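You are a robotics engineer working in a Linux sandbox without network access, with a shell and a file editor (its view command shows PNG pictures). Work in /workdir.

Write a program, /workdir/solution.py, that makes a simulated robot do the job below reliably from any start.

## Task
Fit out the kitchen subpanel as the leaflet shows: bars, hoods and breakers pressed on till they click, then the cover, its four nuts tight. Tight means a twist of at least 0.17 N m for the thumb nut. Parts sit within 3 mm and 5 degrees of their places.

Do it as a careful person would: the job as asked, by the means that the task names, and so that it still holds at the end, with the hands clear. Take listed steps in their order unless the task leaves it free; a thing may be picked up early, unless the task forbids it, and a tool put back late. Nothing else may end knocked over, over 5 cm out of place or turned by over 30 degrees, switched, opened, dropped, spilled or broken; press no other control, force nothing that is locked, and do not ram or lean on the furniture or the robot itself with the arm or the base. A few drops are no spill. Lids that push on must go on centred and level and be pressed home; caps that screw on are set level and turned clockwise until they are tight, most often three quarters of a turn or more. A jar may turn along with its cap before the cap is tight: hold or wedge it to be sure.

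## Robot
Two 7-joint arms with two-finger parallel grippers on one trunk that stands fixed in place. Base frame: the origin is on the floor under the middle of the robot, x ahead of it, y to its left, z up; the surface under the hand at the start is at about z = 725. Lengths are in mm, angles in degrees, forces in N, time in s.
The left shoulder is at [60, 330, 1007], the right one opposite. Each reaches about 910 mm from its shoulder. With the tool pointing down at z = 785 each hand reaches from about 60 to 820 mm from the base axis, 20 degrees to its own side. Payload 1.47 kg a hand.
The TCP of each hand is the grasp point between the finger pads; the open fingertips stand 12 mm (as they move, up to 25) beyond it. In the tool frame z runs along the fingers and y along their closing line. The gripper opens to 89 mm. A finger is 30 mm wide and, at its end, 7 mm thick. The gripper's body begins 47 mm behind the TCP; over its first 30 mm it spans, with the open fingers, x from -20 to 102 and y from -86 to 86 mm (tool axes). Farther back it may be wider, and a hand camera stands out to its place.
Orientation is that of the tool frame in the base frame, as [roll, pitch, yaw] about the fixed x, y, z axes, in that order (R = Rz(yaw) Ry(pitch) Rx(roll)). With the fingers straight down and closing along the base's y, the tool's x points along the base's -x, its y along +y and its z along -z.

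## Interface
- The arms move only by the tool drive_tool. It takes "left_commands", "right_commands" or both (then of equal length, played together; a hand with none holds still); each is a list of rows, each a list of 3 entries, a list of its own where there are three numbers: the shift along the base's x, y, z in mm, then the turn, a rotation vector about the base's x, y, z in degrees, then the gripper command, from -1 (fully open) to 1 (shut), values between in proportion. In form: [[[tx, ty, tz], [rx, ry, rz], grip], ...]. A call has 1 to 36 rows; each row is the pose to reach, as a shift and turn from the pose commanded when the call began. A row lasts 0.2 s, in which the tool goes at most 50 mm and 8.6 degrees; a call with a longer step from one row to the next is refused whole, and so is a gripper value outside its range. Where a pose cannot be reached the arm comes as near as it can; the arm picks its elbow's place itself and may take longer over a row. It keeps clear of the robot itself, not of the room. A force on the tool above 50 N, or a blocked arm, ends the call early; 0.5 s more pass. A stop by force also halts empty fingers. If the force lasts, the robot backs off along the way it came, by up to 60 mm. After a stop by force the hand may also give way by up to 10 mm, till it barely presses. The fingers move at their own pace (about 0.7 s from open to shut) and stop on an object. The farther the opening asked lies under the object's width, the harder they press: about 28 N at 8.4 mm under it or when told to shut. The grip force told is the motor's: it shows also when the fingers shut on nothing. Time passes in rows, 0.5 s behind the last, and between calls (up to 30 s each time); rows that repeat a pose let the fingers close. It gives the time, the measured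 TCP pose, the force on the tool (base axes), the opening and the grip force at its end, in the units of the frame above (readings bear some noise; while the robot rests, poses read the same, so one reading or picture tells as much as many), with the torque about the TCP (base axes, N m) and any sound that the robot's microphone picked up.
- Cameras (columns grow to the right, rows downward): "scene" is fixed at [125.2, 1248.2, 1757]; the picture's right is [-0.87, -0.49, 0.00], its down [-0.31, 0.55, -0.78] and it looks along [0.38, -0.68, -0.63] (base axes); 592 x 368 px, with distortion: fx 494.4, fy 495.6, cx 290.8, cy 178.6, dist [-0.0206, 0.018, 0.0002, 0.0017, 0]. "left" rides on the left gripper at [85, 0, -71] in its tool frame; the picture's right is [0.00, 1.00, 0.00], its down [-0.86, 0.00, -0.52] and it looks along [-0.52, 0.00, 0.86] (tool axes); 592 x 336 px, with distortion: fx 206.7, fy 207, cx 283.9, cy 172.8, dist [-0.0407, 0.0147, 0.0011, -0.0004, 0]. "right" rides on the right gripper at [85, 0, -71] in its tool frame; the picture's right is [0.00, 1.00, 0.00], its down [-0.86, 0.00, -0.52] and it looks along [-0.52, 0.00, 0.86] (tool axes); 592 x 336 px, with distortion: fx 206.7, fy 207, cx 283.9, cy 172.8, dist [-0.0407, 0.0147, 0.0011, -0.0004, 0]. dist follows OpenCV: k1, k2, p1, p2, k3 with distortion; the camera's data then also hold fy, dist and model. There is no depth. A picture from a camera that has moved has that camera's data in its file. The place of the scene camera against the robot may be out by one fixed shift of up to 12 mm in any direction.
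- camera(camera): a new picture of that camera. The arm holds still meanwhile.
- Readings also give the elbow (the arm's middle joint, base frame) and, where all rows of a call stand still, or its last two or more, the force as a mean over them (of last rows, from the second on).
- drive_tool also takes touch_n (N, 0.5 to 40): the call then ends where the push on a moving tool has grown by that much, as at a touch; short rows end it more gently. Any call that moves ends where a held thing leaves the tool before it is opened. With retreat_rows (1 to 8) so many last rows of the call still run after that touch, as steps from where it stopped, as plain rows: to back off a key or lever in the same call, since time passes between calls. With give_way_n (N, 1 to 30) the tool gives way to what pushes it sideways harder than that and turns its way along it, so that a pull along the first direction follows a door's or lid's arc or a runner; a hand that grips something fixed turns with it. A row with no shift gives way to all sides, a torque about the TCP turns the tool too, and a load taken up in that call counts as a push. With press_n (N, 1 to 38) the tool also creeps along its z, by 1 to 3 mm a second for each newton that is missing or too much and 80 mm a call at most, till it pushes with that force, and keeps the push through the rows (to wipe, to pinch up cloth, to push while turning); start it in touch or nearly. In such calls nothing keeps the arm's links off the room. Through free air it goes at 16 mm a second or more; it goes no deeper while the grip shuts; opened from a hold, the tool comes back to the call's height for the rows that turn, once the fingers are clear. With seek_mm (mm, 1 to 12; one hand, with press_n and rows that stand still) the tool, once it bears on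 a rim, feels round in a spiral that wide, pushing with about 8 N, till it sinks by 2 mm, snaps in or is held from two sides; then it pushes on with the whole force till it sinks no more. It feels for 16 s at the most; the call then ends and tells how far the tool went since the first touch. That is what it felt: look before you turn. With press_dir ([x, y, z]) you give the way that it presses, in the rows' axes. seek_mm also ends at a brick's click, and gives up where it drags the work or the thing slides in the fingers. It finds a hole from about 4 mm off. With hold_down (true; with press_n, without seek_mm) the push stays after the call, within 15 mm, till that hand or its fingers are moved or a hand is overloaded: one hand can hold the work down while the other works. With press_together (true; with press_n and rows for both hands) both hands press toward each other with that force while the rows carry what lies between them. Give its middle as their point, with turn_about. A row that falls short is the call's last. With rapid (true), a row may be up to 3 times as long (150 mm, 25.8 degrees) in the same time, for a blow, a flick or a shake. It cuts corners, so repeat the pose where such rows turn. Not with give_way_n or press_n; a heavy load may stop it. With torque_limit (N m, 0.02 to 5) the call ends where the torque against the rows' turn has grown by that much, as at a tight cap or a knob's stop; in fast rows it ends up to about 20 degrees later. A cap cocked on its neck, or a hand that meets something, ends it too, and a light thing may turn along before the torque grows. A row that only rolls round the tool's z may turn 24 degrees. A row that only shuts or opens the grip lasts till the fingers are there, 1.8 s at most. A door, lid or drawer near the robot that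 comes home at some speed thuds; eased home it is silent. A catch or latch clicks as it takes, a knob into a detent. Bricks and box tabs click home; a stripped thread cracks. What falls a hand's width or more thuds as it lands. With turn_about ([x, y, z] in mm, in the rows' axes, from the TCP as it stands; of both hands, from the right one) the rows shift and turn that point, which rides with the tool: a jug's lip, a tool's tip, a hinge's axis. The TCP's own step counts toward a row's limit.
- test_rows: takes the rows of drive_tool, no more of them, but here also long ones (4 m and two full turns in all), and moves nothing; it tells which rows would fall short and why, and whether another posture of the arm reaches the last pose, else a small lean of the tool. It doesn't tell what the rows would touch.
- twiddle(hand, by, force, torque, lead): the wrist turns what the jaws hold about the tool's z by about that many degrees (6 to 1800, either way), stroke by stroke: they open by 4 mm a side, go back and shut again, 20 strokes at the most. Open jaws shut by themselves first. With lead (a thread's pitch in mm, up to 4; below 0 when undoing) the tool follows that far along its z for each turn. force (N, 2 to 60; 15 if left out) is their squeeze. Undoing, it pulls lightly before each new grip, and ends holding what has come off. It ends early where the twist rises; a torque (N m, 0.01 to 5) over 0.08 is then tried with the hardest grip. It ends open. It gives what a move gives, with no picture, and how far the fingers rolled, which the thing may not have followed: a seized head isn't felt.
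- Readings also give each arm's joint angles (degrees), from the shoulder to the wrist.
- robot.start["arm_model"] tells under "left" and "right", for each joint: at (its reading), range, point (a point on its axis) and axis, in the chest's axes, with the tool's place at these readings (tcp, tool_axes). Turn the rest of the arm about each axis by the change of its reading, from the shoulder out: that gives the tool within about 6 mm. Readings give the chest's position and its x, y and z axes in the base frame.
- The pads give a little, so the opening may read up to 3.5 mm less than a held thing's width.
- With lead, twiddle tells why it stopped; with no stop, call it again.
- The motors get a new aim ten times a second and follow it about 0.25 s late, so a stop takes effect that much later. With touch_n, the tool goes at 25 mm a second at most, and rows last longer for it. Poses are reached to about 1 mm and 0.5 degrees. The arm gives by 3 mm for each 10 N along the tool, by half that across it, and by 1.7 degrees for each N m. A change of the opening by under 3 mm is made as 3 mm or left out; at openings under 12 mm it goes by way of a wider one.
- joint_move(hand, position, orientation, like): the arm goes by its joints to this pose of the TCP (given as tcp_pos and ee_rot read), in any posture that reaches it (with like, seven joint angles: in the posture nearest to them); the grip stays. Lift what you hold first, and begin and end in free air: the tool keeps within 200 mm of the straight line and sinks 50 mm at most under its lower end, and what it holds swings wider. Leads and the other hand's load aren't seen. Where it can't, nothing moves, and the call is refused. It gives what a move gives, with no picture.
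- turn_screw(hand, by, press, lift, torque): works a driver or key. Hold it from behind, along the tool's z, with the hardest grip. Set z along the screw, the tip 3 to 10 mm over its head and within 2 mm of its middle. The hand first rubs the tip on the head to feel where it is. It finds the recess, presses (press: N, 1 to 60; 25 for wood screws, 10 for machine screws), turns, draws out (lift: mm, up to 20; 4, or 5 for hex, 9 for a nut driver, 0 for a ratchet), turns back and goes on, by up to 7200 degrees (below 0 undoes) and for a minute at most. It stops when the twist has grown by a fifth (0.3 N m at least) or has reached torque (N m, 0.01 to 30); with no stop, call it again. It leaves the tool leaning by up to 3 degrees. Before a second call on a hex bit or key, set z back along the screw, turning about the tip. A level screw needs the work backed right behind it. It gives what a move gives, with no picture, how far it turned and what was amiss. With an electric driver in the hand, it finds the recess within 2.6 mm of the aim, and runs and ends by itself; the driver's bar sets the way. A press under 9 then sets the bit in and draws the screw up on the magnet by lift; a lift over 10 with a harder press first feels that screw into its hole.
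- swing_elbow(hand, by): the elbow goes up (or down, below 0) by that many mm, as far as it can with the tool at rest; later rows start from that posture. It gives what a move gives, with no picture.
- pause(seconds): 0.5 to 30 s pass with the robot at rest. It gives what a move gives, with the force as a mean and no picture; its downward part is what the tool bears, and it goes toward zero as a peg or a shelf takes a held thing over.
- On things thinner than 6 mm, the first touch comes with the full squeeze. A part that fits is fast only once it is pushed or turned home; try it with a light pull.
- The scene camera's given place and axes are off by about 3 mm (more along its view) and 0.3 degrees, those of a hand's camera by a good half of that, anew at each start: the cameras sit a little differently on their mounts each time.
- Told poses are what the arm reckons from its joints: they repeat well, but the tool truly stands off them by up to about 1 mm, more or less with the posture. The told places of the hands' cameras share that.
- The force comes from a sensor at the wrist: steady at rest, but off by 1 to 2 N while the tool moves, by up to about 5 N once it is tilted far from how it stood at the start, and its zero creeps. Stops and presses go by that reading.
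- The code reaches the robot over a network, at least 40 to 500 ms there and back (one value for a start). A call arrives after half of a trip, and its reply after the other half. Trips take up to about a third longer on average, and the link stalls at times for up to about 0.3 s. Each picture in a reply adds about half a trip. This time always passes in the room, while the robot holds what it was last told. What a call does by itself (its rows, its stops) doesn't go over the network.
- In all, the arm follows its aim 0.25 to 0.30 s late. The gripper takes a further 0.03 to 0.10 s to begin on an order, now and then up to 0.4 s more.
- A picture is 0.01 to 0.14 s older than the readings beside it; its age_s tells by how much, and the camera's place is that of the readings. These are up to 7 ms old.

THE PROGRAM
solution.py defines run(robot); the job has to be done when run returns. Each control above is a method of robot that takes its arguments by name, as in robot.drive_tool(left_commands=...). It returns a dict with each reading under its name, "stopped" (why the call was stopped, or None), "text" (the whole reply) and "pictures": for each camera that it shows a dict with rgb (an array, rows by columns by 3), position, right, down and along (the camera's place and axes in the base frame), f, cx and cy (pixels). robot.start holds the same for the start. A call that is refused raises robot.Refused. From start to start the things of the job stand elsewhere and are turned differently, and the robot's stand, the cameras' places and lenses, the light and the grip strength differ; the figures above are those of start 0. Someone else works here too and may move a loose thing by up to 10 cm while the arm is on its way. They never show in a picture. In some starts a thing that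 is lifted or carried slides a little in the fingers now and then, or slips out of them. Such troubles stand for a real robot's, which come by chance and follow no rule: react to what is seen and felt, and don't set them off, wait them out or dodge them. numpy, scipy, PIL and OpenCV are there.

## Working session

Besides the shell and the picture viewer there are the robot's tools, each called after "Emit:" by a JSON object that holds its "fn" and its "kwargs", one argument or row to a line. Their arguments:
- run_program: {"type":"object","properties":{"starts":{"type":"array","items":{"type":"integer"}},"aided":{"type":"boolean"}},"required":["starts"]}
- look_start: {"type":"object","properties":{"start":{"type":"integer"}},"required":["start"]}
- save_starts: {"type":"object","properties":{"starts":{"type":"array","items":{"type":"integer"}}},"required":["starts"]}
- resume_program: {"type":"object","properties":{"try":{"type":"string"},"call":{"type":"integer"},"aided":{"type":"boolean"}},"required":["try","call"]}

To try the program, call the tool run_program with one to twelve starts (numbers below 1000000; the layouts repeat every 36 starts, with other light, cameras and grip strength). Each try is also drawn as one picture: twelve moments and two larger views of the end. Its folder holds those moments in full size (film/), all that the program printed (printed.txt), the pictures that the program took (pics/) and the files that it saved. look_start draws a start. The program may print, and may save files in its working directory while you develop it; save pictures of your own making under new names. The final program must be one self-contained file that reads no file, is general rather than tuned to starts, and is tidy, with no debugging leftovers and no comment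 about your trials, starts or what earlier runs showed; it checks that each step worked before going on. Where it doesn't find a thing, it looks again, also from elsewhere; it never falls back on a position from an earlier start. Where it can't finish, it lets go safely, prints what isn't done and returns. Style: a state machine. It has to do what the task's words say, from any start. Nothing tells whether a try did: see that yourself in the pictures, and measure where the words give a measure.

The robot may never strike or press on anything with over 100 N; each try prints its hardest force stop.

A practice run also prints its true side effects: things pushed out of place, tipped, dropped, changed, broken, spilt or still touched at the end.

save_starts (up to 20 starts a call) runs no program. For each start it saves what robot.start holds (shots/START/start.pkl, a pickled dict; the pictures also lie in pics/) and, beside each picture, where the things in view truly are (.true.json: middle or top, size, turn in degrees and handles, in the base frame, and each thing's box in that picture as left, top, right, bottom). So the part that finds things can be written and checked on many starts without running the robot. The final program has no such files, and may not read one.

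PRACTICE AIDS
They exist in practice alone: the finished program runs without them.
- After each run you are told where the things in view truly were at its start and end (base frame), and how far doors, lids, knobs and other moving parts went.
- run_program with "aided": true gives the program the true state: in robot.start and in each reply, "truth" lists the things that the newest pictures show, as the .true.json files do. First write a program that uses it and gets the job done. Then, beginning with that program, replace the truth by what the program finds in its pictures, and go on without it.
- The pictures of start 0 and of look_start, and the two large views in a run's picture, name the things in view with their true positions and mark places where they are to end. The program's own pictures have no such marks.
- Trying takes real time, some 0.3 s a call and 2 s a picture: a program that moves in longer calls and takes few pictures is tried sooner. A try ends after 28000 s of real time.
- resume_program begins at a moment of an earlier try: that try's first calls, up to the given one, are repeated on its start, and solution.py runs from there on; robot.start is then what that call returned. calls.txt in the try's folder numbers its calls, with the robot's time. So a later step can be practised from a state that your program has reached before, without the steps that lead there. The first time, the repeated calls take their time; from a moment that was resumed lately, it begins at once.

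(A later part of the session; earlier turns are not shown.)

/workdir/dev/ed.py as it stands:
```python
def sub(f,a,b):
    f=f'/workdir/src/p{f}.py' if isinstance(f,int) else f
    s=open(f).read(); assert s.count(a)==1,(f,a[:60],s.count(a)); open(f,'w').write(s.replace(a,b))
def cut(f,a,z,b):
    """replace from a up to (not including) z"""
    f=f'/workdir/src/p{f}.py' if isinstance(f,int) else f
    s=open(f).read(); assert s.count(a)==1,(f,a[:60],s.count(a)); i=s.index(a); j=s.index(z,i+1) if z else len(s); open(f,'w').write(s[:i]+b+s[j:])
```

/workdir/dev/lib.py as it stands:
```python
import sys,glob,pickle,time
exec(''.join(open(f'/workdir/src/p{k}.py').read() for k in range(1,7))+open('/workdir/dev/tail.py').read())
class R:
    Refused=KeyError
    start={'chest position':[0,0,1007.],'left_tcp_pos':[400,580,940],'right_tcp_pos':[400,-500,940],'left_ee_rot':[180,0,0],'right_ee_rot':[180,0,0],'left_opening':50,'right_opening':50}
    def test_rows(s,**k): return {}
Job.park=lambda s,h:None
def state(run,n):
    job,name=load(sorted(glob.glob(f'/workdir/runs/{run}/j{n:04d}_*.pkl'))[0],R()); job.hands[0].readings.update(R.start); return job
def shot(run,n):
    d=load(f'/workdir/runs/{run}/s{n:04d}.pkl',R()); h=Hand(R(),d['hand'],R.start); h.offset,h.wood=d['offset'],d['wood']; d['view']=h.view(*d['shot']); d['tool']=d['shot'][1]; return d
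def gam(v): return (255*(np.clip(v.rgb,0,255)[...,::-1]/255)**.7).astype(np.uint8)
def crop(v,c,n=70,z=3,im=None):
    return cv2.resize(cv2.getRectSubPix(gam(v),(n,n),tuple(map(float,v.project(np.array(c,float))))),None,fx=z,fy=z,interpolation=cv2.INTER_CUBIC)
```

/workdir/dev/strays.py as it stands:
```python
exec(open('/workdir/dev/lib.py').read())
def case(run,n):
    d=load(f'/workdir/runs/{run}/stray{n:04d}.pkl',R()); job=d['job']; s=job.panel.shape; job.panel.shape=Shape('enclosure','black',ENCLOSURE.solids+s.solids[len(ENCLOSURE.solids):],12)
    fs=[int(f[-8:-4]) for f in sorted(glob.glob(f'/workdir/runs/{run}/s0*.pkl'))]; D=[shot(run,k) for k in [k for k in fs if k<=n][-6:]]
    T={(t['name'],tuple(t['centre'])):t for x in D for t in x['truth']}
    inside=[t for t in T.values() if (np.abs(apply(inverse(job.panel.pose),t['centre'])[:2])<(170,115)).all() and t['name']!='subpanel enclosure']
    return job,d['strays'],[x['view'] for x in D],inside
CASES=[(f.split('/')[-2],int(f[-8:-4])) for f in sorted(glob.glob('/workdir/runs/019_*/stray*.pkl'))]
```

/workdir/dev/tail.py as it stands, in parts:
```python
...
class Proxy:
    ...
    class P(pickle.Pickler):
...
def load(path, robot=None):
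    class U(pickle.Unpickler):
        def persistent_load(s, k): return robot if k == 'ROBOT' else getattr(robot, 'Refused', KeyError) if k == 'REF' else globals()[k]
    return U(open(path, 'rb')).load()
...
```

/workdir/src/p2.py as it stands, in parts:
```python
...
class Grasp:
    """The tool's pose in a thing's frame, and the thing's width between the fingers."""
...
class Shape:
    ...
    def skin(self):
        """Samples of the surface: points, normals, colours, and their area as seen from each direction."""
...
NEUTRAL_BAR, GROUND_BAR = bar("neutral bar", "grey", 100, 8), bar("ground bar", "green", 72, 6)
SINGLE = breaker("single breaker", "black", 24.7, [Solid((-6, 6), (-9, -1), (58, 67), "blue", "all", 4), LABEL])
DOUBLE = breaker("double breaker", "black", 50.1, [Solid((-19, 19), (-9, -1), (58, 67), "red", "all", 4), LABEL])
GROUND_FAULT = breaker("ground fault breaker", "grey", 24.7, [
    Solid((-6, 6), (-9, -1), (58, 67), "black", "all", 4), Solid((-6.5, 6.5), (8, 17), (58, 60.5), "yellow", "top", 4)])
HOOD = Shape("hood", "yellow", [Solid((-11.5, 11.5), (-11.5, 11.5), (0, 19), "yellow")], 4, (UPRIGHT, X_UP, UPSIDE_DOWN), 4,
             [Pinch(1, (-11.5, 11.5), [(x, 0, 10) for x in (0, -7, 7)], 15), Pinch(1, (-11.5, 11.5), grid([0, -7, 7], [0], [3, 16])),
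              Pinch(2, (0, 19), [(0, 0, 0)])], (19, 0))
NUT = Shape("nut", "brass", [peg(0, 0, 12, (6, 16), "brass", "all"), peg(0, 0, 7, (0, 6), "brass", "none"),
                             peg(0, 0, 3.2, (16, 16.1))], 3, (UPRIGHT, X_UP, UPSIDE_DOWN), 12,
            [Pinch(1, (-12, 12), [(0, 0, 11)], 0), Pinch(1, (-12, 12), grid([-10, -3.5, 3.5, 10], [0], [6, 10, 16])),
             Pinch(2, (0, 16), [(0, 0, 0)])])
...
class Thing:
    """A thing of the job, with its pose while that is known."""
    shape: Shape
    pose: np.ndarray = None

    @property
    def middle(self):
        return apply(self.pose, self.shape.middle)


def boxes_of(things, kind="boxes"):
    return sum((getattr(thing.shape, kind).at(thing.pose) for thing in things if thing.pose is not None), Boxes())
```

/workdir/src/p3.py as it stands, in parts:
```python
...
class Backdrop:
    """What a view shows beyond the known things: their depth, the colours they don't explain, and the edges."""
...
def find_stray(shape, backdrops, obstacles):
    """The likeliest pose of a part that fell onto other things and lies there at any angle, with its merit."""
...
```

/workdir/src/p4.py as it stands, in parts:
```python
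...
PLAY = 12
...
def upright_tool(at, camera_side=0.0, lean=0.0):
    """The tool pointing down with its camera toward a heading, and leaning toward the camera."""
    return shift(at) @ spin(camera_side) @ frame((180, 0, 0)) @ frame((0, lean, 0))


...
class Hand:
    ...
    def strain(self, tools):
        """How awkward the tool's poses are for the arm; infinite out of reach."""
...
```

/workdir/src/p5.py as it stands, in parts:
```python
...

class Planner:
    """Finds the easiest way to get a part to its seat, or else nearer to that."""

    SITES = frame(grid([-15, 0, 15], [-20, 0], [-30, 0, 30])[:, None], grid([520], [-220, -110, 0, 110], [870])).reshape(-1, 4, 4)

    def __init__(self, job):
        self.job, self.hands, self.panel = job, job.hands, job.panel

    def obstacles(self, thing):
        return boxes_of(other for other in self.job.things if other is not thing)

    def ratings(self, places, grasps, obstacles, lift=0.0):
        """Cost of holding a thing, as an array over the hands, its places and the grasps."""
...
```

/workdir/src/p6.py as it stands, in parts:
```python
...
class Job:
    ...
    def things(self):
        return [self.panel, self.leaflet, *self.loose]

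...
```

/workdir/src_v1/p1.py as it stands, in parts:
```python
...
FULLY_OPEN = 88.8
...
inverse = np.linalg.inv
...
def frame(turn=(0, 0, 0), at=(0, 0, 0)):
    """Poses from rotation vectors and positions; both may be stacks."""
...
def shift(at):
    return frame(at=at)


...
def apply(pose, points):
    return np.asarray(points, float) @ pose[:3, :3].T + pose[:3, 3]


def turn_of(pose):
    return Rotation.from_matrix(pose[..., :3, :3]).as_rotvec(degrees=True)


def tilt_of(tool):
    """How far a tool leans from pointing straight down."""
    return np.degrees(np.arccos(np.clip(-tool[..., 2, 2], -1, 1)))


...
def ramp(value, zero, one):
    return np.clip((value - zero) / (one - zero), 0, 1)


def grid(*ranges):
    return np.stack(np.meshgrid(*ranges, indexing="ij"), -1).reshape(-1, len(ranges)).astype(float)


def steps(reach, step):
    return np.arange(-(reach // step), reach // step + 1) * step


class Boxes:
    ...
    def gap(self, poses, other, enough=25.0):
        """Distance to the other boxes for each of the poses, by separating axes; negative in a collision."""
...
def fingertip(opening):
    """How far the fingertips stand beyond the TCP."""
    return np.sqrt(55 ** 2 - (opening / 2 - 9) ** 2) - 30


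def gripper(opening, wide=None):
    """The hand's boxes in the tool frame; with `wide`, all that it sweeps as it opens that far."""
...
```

```bash
cd /workdir && cat dev/tail.py dev/lg.sh dev/ev.sh dev/sim.py; grep -n "Setback\|Not done" runs/018_*/printed.txt | cut -c1-200
```

```text
# ================= development only
import pickle, sys, os, time, traceback
np.set_printoptions(precision=1, suppress=True, linewidth=200)
LOG = None
def log(*a):
    print(*a, file=LOG or sys.stdout, flush=True)
class Proxy:
    def __init__(s, robot, n=0): s._r, s.n, s.start, s.Refused, s.last = robot, n, robot.start, robot.Refused, robot.start
    def __getattr__(s, name):
        def f(**kw):
            s.n += 1
            try: r = getattr(s._r, name)(**kw)
            except s.Refused as e: log(s.n, 'REFUSED', name, e); raise
            if name == 'test_rows':
                if 'every row' not in r['text']: log(s.n, 'test', r['text'][:260].replace('\n', ' | '))
                return r
            s.last = r
            if name == 'camera': return r
            h = kw.get('hand') or ('left' if 'left_commands' in kw else 'right'); rows = kw.get(h + '_commands', [])
            opt = {k: v for k, v in kw.items() if not k.endswith('commands') and k not in ('hand', 'press_dir', 'like', 'position', 'orientation')}
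            extra = [l for l in r['text'].split('\n') if not l.startswith(('left', 'right', 'chest', 't:'))]
            log(f"{s.n} t{r['t']:.0f} {h[0]} {name[:5]}{len(rows)}", opt or '', np.array(r[h + '_tcp_pos']), 'F', np.array(r[h + '_contact_force']), 'T', r[h + '_ft_torque'], 'o', r[h + '_opening'], 'q', [int(q) for q in r[h + '_joint angles']], ' | '.join(extra))
            return r
        return f
def _named(): return {k: v for k, v in globals().items() if isinstance(v, (type, Shape)) and (isinstance(v, Shape) or v.__module__ == Job.__module__)}
def dump(obj, path):
    ids = {id(v): k for k, v in _named().items()}
    class P(pickle.Pickler):
        def persistent_id(s, o): return 'ROBOT' if isinstance(o, Proxy) else 'REF' if isinstance(o, type) and o.__name__ == 'Refused' else ids.get(id(o))
    with open(path, 'wb') as f: P(f).dump(obj)
def load(path, robot=None):
    class U(pickle.Unpickler):
        def persistent_load(s, k): return robot if k == 'ROBOT' else getattr(robot, 'Refused', KeyError) if k == 'REF' else globals()[k]
    return U(open(path, 'rb')).load()
_align = align; STATE = {'n': 0, 'quiet': False, 'job': None}
TRUE = {'enclosure': 'subpanel enclosure', 'cover': 'panel cover', 'hood': 'lug hood', 'nut': 'thumb nut'}
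def overlay(view, model, pose, blockers, Zm=2):
    im = cv2.resize((255 * (np.clip(view.rgb, 0, 255)[..., ::-1] / 255) ** .7).astype(np.uint8), None, fx=Zm, fy=Zm, interpolation=cv2.INTER_CUBIC)
    P = apply(pose, model.edges[0]); P = P[view.shows(P)]
    if len(P): P = P[~(blockers + view.hands + model.cores.at(pose)).hide(view.eye, P)]
    for q in view.project(P): cv2.circle(im, tuple(np.round((q * Zm + (Zm - 1) / 2) * 16).astype(int)), 10, (0, 255, 0), -1, cv2.LINE_AA, 4)
    return im
def align(model, pose, views, blockers, spread, axes=np.eye(3), tries=None):
    new, met = _align(model, pose, views, blockers, spread, axes, tries)
    job = STATE['job']
    if job and tries is not None and isinstance(model, Shape):
        robot = job.hands[0].robot; STATE['n'] += 1; c = apply(new, model.middle)
        th = [t for t in robot.last.get('truth') or [] if t['name'] == TRUE.get(model.name, model.name)]
        e = min([c - t['centre'] for t in th], key=norm) if th else ''
        name = f"a{robot.n:04d}_{model.name.split()[0]}"
        log('   align', name, f'met {met:.2f}', 'moved', (c - apply(pose, model.middle)) @ axes, turn_of(new @ inverse(pose)) @ axes, 'err', e if len(e) == 0 or model.name == 'enclosure' else e @ axes, f'yaw {heading(new[:3, 0]):.2f}', (lambda t: (t['yaw'], t['tilt']))(min(th, key=lambda t: norm(c - t['centre']))) if th else '')
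        cv2.imwrite(name + '.jpg', overlay(views[0], model, new, blockers))
    return new, met
_shoot = Hand.shoot
def shoot(self):
    r = _shoot(self)
    if STATE['job']: dump(dict(shot=r, hand=self.name, offset=self.offset, wood=self.wood, truth=self.robot.last.get('truth'), things=[(t.shape.name, t.pose) for t in STATE['job'].things], steps=STATE['job'].steps), f's{self.robot.n:04d}.pkl')
    return r
Hand.shoot = shoot
def describe(p):
    d = lambda T: f"{T[:3, 3]} tilt {tilt_of(T):.0f}"
    s = f"PLAN {p.thing.shape.name} {p.hand.name} cost {p.cost:.1f} w{p.grasp.width:.0f} at {d(p.pose @ p.grasp.pose)} up {p.pose[2, :3]} -> "
    if p.site is not None: s += f"HO {p.site[:3, 3]} g2 {p.second.pose[:3, 3]} "
    return s + f"{p.seat} {d(p.goal @ (p.second or p.grasp).pose)} up {p.goal[2, :3]}"
def run(robot):
    global LOG
    LOG = open('log.txt', 'w'); robot = Proxy(robot)
    if RESUME:
        robot.n = int(RESUME.split('j')[-1][:4]); job, name = load(RESUME, robot); state = getattr(job, name)
        job.hands[0].readings.update({k: v for k, v in robot.start.items()})
    else:
        job = Job(robot); state = job.survey
    STATE['job'] = job; t0 = time.time()
    import io, contextlib
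    if 'experiment' in globals(): state = experiment(job, state)
    while state:
        if state.__name__ in STOP(job): break
        for k in ('pictures', 'truth', 'arm_model'): job.hands[0].readings.pop(k, None)
        job.panel.shape.__dict__.pop('skin', None) if job.panel.shape is not ENCLOSURE and False else None
        dump((job, state.__name__), f'j{robot.n:04d}_{state.__name__}.pkl')
        log(f'== {robot.n} {state.__name__} real {time.time() - t0:.0f} cpu {time.process_time():.0f}')
        out = io.StringIO()
        try:
            with contextlib.redirect_stdout(out): nxt = job.step(state)
        except Exception:
            log(traceback.format_exc()); print(traceback.format_exc()[-700:]); break
        if out.getvalue(): log('!!', out.getvalue().strip()); print(robot.n, out.getvalue().strip()[:150])
        if state == job.choose and nxt == job.pick: log(describe(job.plan))
        if state == job.survey: log([(t.shape.name[:8], None if t.pose is None else t.middle.round().tolist()) for t in job.things], [h.offset for h in job.hands])
        state = nxt
    print('left:', sum(map(len, job.steps)), 't', robot.last.get('t'), 'real', round(time.time() - t0))
# usage: lg.sh run from to : compact log between call numbers
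awk -v a=$2 -v b=$3 '{n=($1=="==")?$2:$1; if(n ~ /^[0-9]+$/) cur=n; if(cur>=a && cur<=b) print}' /workdir/runs/$1/log.txt | sed -E 's/ +/ /g; s/\[ /[/g; s/ T \[[^]]*\]//; s/ real [0-9]+ cpu [0-9]+//; s/\. /. /g' | if [ -z "$4" ]; then sed -E 's/ q \[[^]]*\]//'; else cat; fi | sed -E "s/stopped in row ([0-9]+) .(left|right) hand.: the force on the tool changed.*/TOUCH\1/; s/the (left|right) tool went since the first touch/went/; s/.press_n.: /P/; s/.touch_n.: /T/; s/, .give_way_n.: / G/; s/, .seek_mm.: / S/; s/stopped in row [0-9]+ .(left|right) hand./STOP/" | cut -c1-${5:-240}
bash /workdir/dev/lg.sh $1 $2 $3 | grep -v -E 'joint0|== [0-9]+ (choose|leave|recover|press)' | awk '/== [0-9]+ survey/{s=1; print} /^\[\(/{s=0; next} !s' | grep -v -E ' drive([0-9]+) \[[^]]*\] F \[[^]]*\] o [0-9.]+ $' | grep -v -E '\{P[0-9.]+ G1\} .* o [0-9.]+ $' | sed -E 's/; the commanded pose is now the measured one//; s/ F \[[^]]*\]//; s/\{T4.0\}/T/' | cut -c1-${4:-200}
"""Offline dry run of the planner on detected layouts: moves are taken as done."""
import sys,pickle,time
exec(''.join(open(f'/workdir/src/p{k}.py').read() for k in range(1,7))+open('/workdir/dev/tail.py').read())
class R:
    Refused=KeyError
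    start={'chest position':[0,0,1007.],'left_tcp_pos':[400,580,940],'right_tcp_pos':[400,-500,940],'left_ee_rot':[180,0,0],'right_ee_rot':[180,0,0],'left_opening':50,'right_opening':50}
    def test_rows(s,**k): return {}
def layout(s,job):
    for t,(n,P) in zip(job.things,pickle.load(open(f'/tmp/det{s}.pkl','rb'))): t.pose=P
V='-v' in sys.argv
if __name__=='__main__':
  for s in [int(a) for a in sys.argv[1:] if a.isdigit()]:
    job=Job(R()); layout(s,job); t0=time.time(); out=[]
    c=boxes_of([job.panel,*job.loose]).corners().reshape(-1,3)[:,:2]; job.area=np.array([c.min(0),c.max(0)])
    while job.steps:
        try: st=job.choose()
        except Setback as e: out.append(f'FAIL {e}'); break
        if st!=job.pick: out.append('GIVEUP'); break
        p=job.plan
        if V: print(describe(p))
        n=p.thing.shape.name; n=''.join(w[0] for w in n.split()).upper()
        if p.seat:
            out.append(f"{n}{'' if p.site is None else '>'}{p.hand.name[0]}{p.cost:.0f}")
            job.loose.remove(p.thing); job.panel.shape=job.panel.shape.joined(p.thing.shape,p.seat); job.steps[0].remove((p.thing.shape,p.seat)); job.steps=[x for x in job.steps if x]; job.plans=0
        else:
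            out.append(f"[{n.lower()}{p.hand.name[0]}{p.cost:.0f}{(p.goal-p.pose)[:2,3].round() if p.thing is job.panel else ''}]"); p.thing.pose=p.goal
    print(s,f'{time.time()-t0:.0f}s',' '.join(out),flush=True)
runs/018_start0/printed.txt:1:353 Setback in put_down: stopped in row 7 (left hand): the held thing left the tool; the commanded pose is now the measured one
runs/018_start0/printed.txt:2:386 Setback in pull: the left hand fell short
runs/018_start13/printed.txt:1:32 Setback in pull: the left hand fell short
runs/018_start13/printed.txt:2:397 Setback in pull: the left hand fell short
runs/018_start13/printed.txt:3:431 Setback in pull: the right hand fell short
runs/018_start13/printed.txt:4:504 Setback in insert: stopped in row 4 (right hand): the held thing left the tool; the commanded pose is now the measured one
runs/018_start16/printed.txt:1:113 Setback in insert: stopped in row 10 (left hand): the held thing left the tool; the commanded pose is now the measured one
runs/018_start16/printed.txt:2:518 Setback in put_down: stopped in row 10 (right hand): the held thing left the tool; the commanded pose is now the measured one
runs/018_start16/printed.txt:3:563 Setback in pull: the left hand fell short
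runs/018_start20/printed.txt:1:229 Setback in insert: stopped in row 8 (left hand): the held thing left the tool; the commanded pose is now the measured one
runs/018_start20/printed.txt:2:272 Setback in choose: no way to go on with the ground fault breaker
runs/018_start20/printed.txt:3:314 Setback in choose: no way to go on with the ground fault breaker
runs/018_start20/printed.txt:4:356 Setback in choose: no way to go on with the ground fault breaker
runs/018_start20/printed.txt:5:398 Setback in choose: no way to go on with the ground fault breaker
runs/018_start20/printed.txt:6:440 Setback in choose: no way to go on with the ground fault breaker
runs/018_start20/printed.txt:7:482 Setback in choose: no way to go on with the ground fault breaker
runs/018_start20/printed.txt:8:482 Not done: ground fault breaker, single breaker, single breaker, single breaker, single breaker, cover, nut, nut, nut, nut
```

View /workdir/start0/pics/000_scene.png

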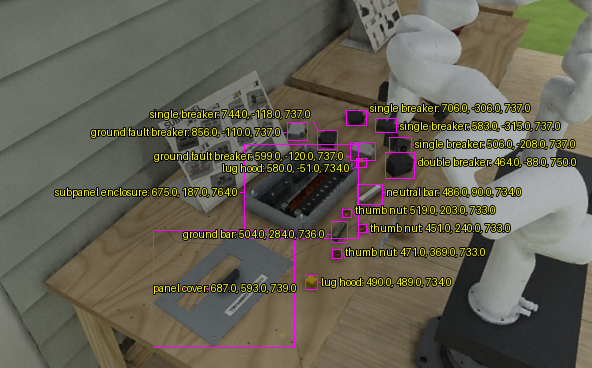

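```bash
cd /workdir && cp -r src src_v2 && cat > /tmp/e.py <<'EOF'
from ed import *
sub(2,'''    """A thing of the job, with its pose while that is known."""
    shape: Shape
    pose: np.ndarray = None
''','''    """A thing of the job, with its pose while that is known. It is astray if it has fallen onto other things."""
    shape: Shape
    pose: np.ndarray = None
    astray: bool = False
''')
sub(5,'''class Planner:
''','''def makeshift_grasps(thing):
    """Ways to pinch a part that lies askew, from above, with the fingers opened as usual or only just enough."""
    shape, grasps = thing.shape, []
    leans = frame(grid(steps(30, 15), steps(20, 20), [0]))
    tools = inverse(thing.pose) @ (upright_tool(thing.middle, np.arange(0, 360, 15))[:, None] @ leans).reshape(-1, 4, 4)
    x, y, z = np.moveaxis((shape.skin[0] - shape.middle) @ tools[:, :3, :3], -1, 0)
    facing = tools[:, :3, 1] @ shape.skin[1].T
    for offset, depth in itertools.product(steps(shape.radius + 5, 7), (7, 11, 16, 23)):
        strip = np.abs(x - offset) < 14
        tip = np.where(strip, z, 1e3).min(1) + depth
        pinched = strip & (z < tip[:, None])
        low, high = np.where(pinched, y, 1e3).min(1), np.where(pinched, y, -1e3).max(1)
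        area = shape.step ** 2 * np.minimum(*[(pinched * ramp(side * facing, 0.8, 1) * (np.abs(y - end[:, None]) < 4)).sum(1)
                                              for side, end in ((-1, low), (1, high))])
        for k in np.flatnonzero((area > 25) & (high - low < FULLY_OPEN - 8)):
            width, middle = 2 * np.ceil((high - low)[k] / 2), (low + high)[k] / 2
            pose = tools[k] @ shift((offset, middle, tip[k] - fingertip(width)))
            cost = 300 / area[k] + np.hypot(offset, middle) / 15 + 30 / depth
            grasps += [Grasp(pose, width, cost), Grasp(pose, width - PLAY / 2, cost + 5)]
    return grasps


class Planner:
''')
EOF
PYTHONPATH=dev python3 /tmp/e.py
cat > dev/tf.py <<'EOF'
exec(open('/workdir/dev/strays.py').read())
for i in (map(int,sys.argv[1:]) if sys.argv[1:] else range(len(CASES))):
    run,n=CASES[i]; job,S,V,T=case(run,n); shape=S[-1]
    try: pose=pickle.load(open(f'/tmp/stray_{run}_{n}.pkl','rb'))
    except: print(i,'no pose'); continue
    t=Thing(shape,pose,True); job.loose.append(t); P=Planner(job); t0=time.time()
    G=makeshift_grasps(t); t1=time.time()
    c=P.ratings(pose[None],G,P.obstacles(t))[:,0]; t2=time.time()
    own=np.array([gripper(g.width+9,g.width+12).gap(g.pose,shape.boxes)[0] if np.isfinite(c[:,k]).any() and c[:,k].min()<c.min()+3 else 0 for k,g in enumerate(G)])
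    h,k=np.unravel_index(c.argmin(),c.shape); g=G[k]
    print(i,shape.name,(inverse(job.panel.pose)@pose@shift(shape.middle))[:3,3],f'tilt {np.degrees(np.arccos(pose[2,2])):.0f} n {len(G)} ok {np.isfinite(c).any(0).sum()} best {c.min():.1f} gcost {g.cost:.1f} w {g.width} tilt {tilt_of(pose@g.pose):.0f} own {own[k]:.1f} {t1-t0:.0f}+{t2-t1:.0f}s',flush=True)
EOF
export OMP_NUM_THREADS=1 OPENBLAS_NUM_THREADS=1; ls /tmp/stray_* | wc -l; python3 dev/tf.py
```

```text
22
0 single breaker [-123.3   52.7   34.1] tilt 45 n 4396 ok 318 best 6.4 gcost 4.4 w 46.0 tilt 20 own 0.5 0+0s
1 ground fault breaker [ -41.9 -257.6   21. ] tilt 89 n 4752 ok 1810 best 4.4 gcost 3.4 w 80.0 tilt 25 own 4.3 0+0s
2 neutral bar [106.1 -35.6  28.5] tilt 1 n 10076 ok 943 best 8.0 gcost 5.2 w 22.0 tilt 20 own 4.4 0+2s
3 ground bar [  9.9 -55.2  28.4] tilt 2 n 7744 ok 1418 best 5.4 gcost 3.9 w 74.0 tilt 0 own 4.5 0+1s
4 hood [-141.2  -32.9   24.2] tilt 27 n 4916 ok 0 best inf gcost 15.7 w 24.0 tilt 36 own 0.0 0+1s
5 double breaker [-139.   -32.8   79.7] tilt 30 n 5164 ok 3259 best 3.6 gcost 2.4 w 52.0 tilt 30 own 4.5 0+1s
6 hood [ 30.3 -86.4  35.6] tilt 84 n 5568 ok 204 best 6.4 gcost 5.0 w 22.0 tilt 0 own 4.6 0+1s
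7 single breaker [141.9  10.6  54.9] tilt 18 n 6868 ok 1402 best 5.2 gcost 3.9 w 66.0 tilt 15 own 3.4 0+1s
8 neutral bar [ 3.8 27.1 12.2] tilt 82 n 1076 ok 0 best inf gcost 17.9 w 16.0 tilt 25 own 0.0 0+0s
9 ground bar [101.8  27.2  14.6] tilt 89 n 1956 ok 0 best inf gcost 18.0 w 16.0 tilt 20 own 0.0 0+0s
10 neutral bar [-88.3 -38.2  23.7] tilt 174 n 8560 ok 150 best 7.5 gcost 4.4 w 22.0 tilt 20 own 4.7 0+1s
11 ground bar [ 6.9 80.4 16.5] tilt 1 n 7804 ok 17 best 8.5 gcost 4.2 w 74.0 tilt 0 own 5.0 0+0s
12 hood [101.1 -12.3  33.8] tilt 90 n 4696 ok 874 best 5.8 gcost 4.6 w 20.0 tilt 0 own 4.8 0+1s
13 double breaker [107.2 -36.1  59.9] tilt 18 n 5752 ok 3299 best 2.8 gcost 2.0 w 52.0 tilt 0 own 4.8 0+1s
14 hood [-7.8 81.2 16.9] tilt 90 n 5856 ok 0 best inf gcost 15.5 w 24.0 tilt 20 own 0.0 0+0s
15 single breaker [-28.7 -51.   40.3] tilt 91 n 4700 ok 1556 best 3.9 gcost 2.8 w 70.0 tilt 20 own 4.8 0+1s
16 double breaker [-123.6   24.3   70.5] tilt 48 n 5552 ok 2012 best 4.2 gcost 2.7 w 54.0 tilt 15 own 4.1 0+1s
17 hood [59.8 25.7 16.4] tilt 8 n 5784 ok 0 best inf gcost 16.0 w 24.0 tilt 25 own 0.0 0+0s
18 single breaker [ 74.5 -62.   45.6] tilt 138 n 4852 ok 588 best 5.3 gcost 4.0 w 78.0 tilt 15 own 4.9 0+1s
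19 double breaker [126.8  -4.8  58.7] tilt 21 n 5788 ok 1529 best 4.9 gcost 3.9 w 78.0 tilt 20 own 5.0 0+1s
20 hood [-147.6  -33.4   15.6] tilt 93 n 5688 ok 0 best inf gcost 15.1 w 20.0 tilt 20 own 0.0 0+1s
21 single breaker [25.5 -9.  42. ] tilt 90 n 4692 ok 1991 best 4.6 gcost 2.8 w 80.0 tilt 0 own 4.1 0+1s
```

```bash
cd /workdir && cat > dev/tfp.py <<'EOF'
exec(open('/workdir/dev/strays.py').read())
for i in map(int,sys.argv[1:]):
    run,n=CASES[i]; job,S,V,T=case(run,n)
    if len(S)>1: continue
    known=[t for t in job.things if t.pose is not None]
    known.append(Thing(S[0],pickle.load(open(f'/tmp/stray_{run}_{n}.pkl','rb'))))
    B=[Backdrop(v,known) for v in V]
    print(i,S[0].name,[(s.name[:9],round(float(find_stray(s,B,boxes_of(known))[0]),2)) for s in (SINGLE,DOUBLE,GROUND_FAULT,HOOD,NUT,NEUTRAL_BAR,GROUND_BAR)],flush=True)
EOF
export OMP_NUM_THREADS=1 OPENBLAS_NUM_THREADS=1; python3 dev/tfp.py $(seq 0 21)
```

```text
0 single breaker [('single br', 0.02), ('double br', 0.39), ('ground fa', 0.62), ('hood', 0.0), ('nut', 0.0), ('neutral b', 0.79), ('ground ba', 0.43)]
2 neutral bar [('single br', 0.39), ('double br', 0.35), ('ground fa', 0.56), ('hood', 0.0), ('nut', 0.0), ('neutral b', 0.7), ('ground ba', 0.15)]
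5 double breaker [('single br', 0.44), ('double br', 0.38), ('ground fa', 0.43), ('hood', 0.0), ('nut', 0.0), ('neutral b', 0.71), ('ground ba', 0.23)]
8 neutral bar [('single br', 0.43), ('double br', 0.35), ('ground fa', 0.57), ('hood', 0.0), ('nut', 0.0), ('neutral b', 0.73), ('ground ba', 0.43)]
10 neutral bar [('single br', 0.4), ('double br', 0.3), ('ground fa', 0.52), ('hood', 0.0), ('nut', 0.0), ('neutral b', 0.74), ('ground ba', 0.22)]
13 double breaker [('single br', 0.42), ('double br', 0.33), ('ground fa', 0.0), ('hood', 0.0), ('nut', 0.0), ('neutral b', 0.67), ('ground ba', 0.29)]
16 double breaker [('single br', 0.42), ('double br', 0.34), ('ground fa', 0.53), ('hood', 0.0), ('nut', 0.0), ('neutral b', 0.69), ('ground ba', 0.42)]
19 double breaker [('single br', 0.42), ('double br', 0.35), ('ground fa', 0.48), ('hood', 0.0), ('nut', 0.0), ('neutral b', 0.73), ('ground ba', 0.46)]
```

```bash
cd /workdir && sed -i 's/^def makeshift_grasps(thing):/def makeshift_grasps(thing):/' src/p5.py && cat > dev/tg.py <<'EOF'
exec(open('/workdir/dev/strays.py').read())
src=open('/workdir/src/p5.py').read(); s=src[src.index('def makeshift_grasps'):src.index('class Planner')]
exec(s.replace('grid(steps(30, 15), steps(20, 20), [0])','grid(steps(30, 10), steps(45, 15), [0])').replace('(7, 11, 16, 23)','(5, 8, 12)').replace('area > 25','area > 12'))
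for i in map(int,sys.argv[1:]):
    run,n=CASES[i]; job,S,V,T=case(run,n); shape=S[-1]
    pose=pickle.load(open(f'/tmp/stray_{run}_{n}.pkl','rb'))
    t=Thing(shape,pose,True); job.loose.append(t); P=Planner(job); t0=time.time()
    G=makeshift_grasps(t)[1::2]; tools=pose@np.array([g.pose for g in G]); W=np.array([g.width for g in G]); gap=np.zeros(len(G))
    for w in np.unique(W): gap[W==w]=gripper(w,w+12).gap(tools[W==w],P.obstacles(t),8)
    ok=np.isfinite([h.strain(tools) for h in job.hands]).any(0)
    print(i,shape.name,(inverse(job.panel.pose)@pose@shift(shape.middle))[:3,3],turn_of(inverse(job.panel.pose)@pose),len(G))
    for k in np.argsort(-gap+100*~ok)[:4]:
        L=inverse(job.panel.pose)@tools[k]; print(f'    gap {gap[k]:.1f} cost {G[k].cost-5:.1f} w {W[k]+6} tilt {tilt_of(tools[k]):.0f} y',L[:3,1],'z',L[:3,2],'tip',apply(L,fingertip(W[k])*Z))
EOF
export OMP_NUM_THREADS=1 OPENBLAS_NUM_THREADS=1; python3 dev/tg.py 4 8 9 14 17 20; python3 dev/ts.py a 4 8 9 14 17 20 1 2 | cut -c1-120
```

```text
4 hood [-141.2  -32.9   24.2] [  38.4   -0.2 -161.2] 5300
    gap -0.9 cost 9.4 w 26.0 tilt 0 y [-0. -1.  0.] z [-0. -0. -1.] tip [-141.2  -32.3   29.4]
    gap -0.9 cost 9.4 w 26.0 tilt 0 y [0. 1. 0.] z [ 0.  0. -1.] tip [-141.2  -32.3   29.4]
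    gap -0.9 cost 17.2 w 26.0 tilt 0 y [-0. -1.  0.] z [-0. -0. -1.] tip [-141.2  -31.9   32.4]
    gap -0.9 cost 17.2 w 26.0 tilt 0 y [0. 1. 0.] z [ 0.  0. -1.] tip [-141.2  -31.9   32.4]
8 neutral bar [ 3.8 27.1 12.2] [ -0.7 117.9 135. ] 3582
    gap -5.4 cost 30.1 w 14.0 tilt 30 y [0.1 1.  0. ] z [-0.5  0.1 -0.9] tip [-55.2  24.2  23.4]
    gap -5.4 cost 30.1 w 14.0 tilt 30 y [-0.1 -1.   0. ] z [-0.5  0.1 -0.9] tip [-55.2  24.2  23.4]
    gap -5.5 cost 30.7 w 14.0 tilt 15 y [ 0.1 -1.   0. ] z [-0.3 -0.  -1. ] tip [63.3 24.1 14.1]
    gap -5.5 cost 30.7 w 14.0 tilt 15 y [-0.1  1.   0. ] z [-0.3 -0.  -1. ] tip [63.3 24.1 14.1]
9 ground bar [101.8  27.2  14.6] [-89.3  -1.7   9.6] 4006
    gap 0.4 cost 31.9 w 16.0 tilt 45 y [ 0.4 -0.9  0. ] z [ 0.6  0.3 -0.7] tip [139.8  31.3  27.6]
    gap 0.1 cost 31.9 w 18.0 tilt 30 y [ 0.4 -0.9  0. ] z [ 0.5  0.2 -0.9] tip [137.5  32.4  24.3]
    gap 0.1 cost 31.9 w 18.0 tilt 30 y [-0.4  0.9  0. ] z [ 0.5  0.2 -0.9] tip [137.5  32.4  24.3]
    gap -1.1 cost 25.3 w 22.0 tilt 32 y [ 0.1 -1.   0.2] z [ 0.5 -0.1 -0.9] tip [140.4  31.8  17.4]
14 hood [-7.8 81.2 16.9] [ 89.  -11.4  -8.9] 5992
    gap 0.0 cost 15.4 w 26.0 tilt 18 y [ 1.  -0.1 -0.2] z [-0.1  0.3 -1. ] tip [-7.7 86.2 25.4]
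    gap -0.2 cost 16.3 w 26.0 tilt 15 y [ 1.  -0.1  0. ] z [ 0.   0.3 -1. ] tip [-7.8 85.8 27. ]
    gap -0.2 cost 13.8 w 28.0 tilt 25 y [ 0.9 -0.  -0.3] z [-0.3  0.3 -0.9] tip [-7.7 87.  22.6]
    gap -0.5 cost 26.8 w 24.0 tilt 18 y [ 1.  -0.1  0.2] z [ 0.2  0.2 -1. ] tip [-8.5 85.7 27.4]
17 hood [59.8 25.7 16.4] [ -11.1   -3.7 -175.4] 5738
    gap 2.8 cost 13.5 w 24.0 tilt 45 y [ 1. -0.  0.] z [ 0.   0.7 -0.7] tip [60.9 33.6 28.3]
    gap 2.8 cost 24.7 w 24.0 tilt 45 y [ 1. -0.  0.] z [ 0.   0.7 -0.7] tip [61.3 30.8 31.1]
    gap 1.2 cost 14.1 w 24.0 tilt 46 y [ 1.   0.  -0.2] z [-0.1  0.7 -0.7] tip [61.6 31.7 30. ]
    gap 1.2 cost 28.5 w 26.0 tilt 46 y [ 0.9  0.3 -0.2] z [-0.3  0.6 -0.7] tip [59.7 29.6 32.4]
20 hood [-147.6  -33.4   15.6] [66.7 73.7 61.5] 6400
    gap -2.5 cost 11.2 w 24.0 tilt 10 y [-0.  -1.   0.2] z [-0.  -0.2 -1. ] tip [-140.6  -33.    22.6]
    gap -2.5 cost 11.2 w 24.0 tilt 10 y [ 0.   1.  -0.2] z [-0.  -0.2 -1. ] tip [-140.6  -33.    22.6]
    gap -2.5 cost 6.6 w 24.0 tilt 10 y [ 0.   1.  -0.2] z [-0.  -0.2 -1. ] tip [-140.6  -33.4   19.6]
    gap -2.5 cost 6.6 w 24.0 tilt 10 y [-0.  -1.   0.2] z [-0.  -0.2 -1. ] tip [-140.6  -33.4   19.6]
4 start11 88 hood merit 1.12 1+1s [-0.7  2.   0.2] tilt 27 157 gap -0.8
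8 start22 93 neutral bar merit 1.94 1+5s [-0.2  0.  -0.8] tilt 82 90 gap -1.9
9 start22 138 ground bar merit 1.49 1+8s [-0.8  0.6  1.6] tilt 89 90 gap -0.7
14 start6 112 hood merit 1.43 1+2s [1.4 0.5 1.9] tilt 90 90 gap 2.0
17 start8 113 hood merit 1.64 1+2s [-0.9  0.2  3.4] tilt 8 180 gap 2.1
20 start9 146 hood merit 0.71 1+1s [-1.1  0.2  0.6] tilt 93 90 gap -0.8
1 start1 278 ground fault breaker merit 1.19 1+6s [-221.3   37.6  -29. ] tilt 89 0 gap -1.6
2 start11 46 neutral bar merit 1.31 1+5s [0.5 1.6 1.5] tilt 1 0 gap 0.9
```

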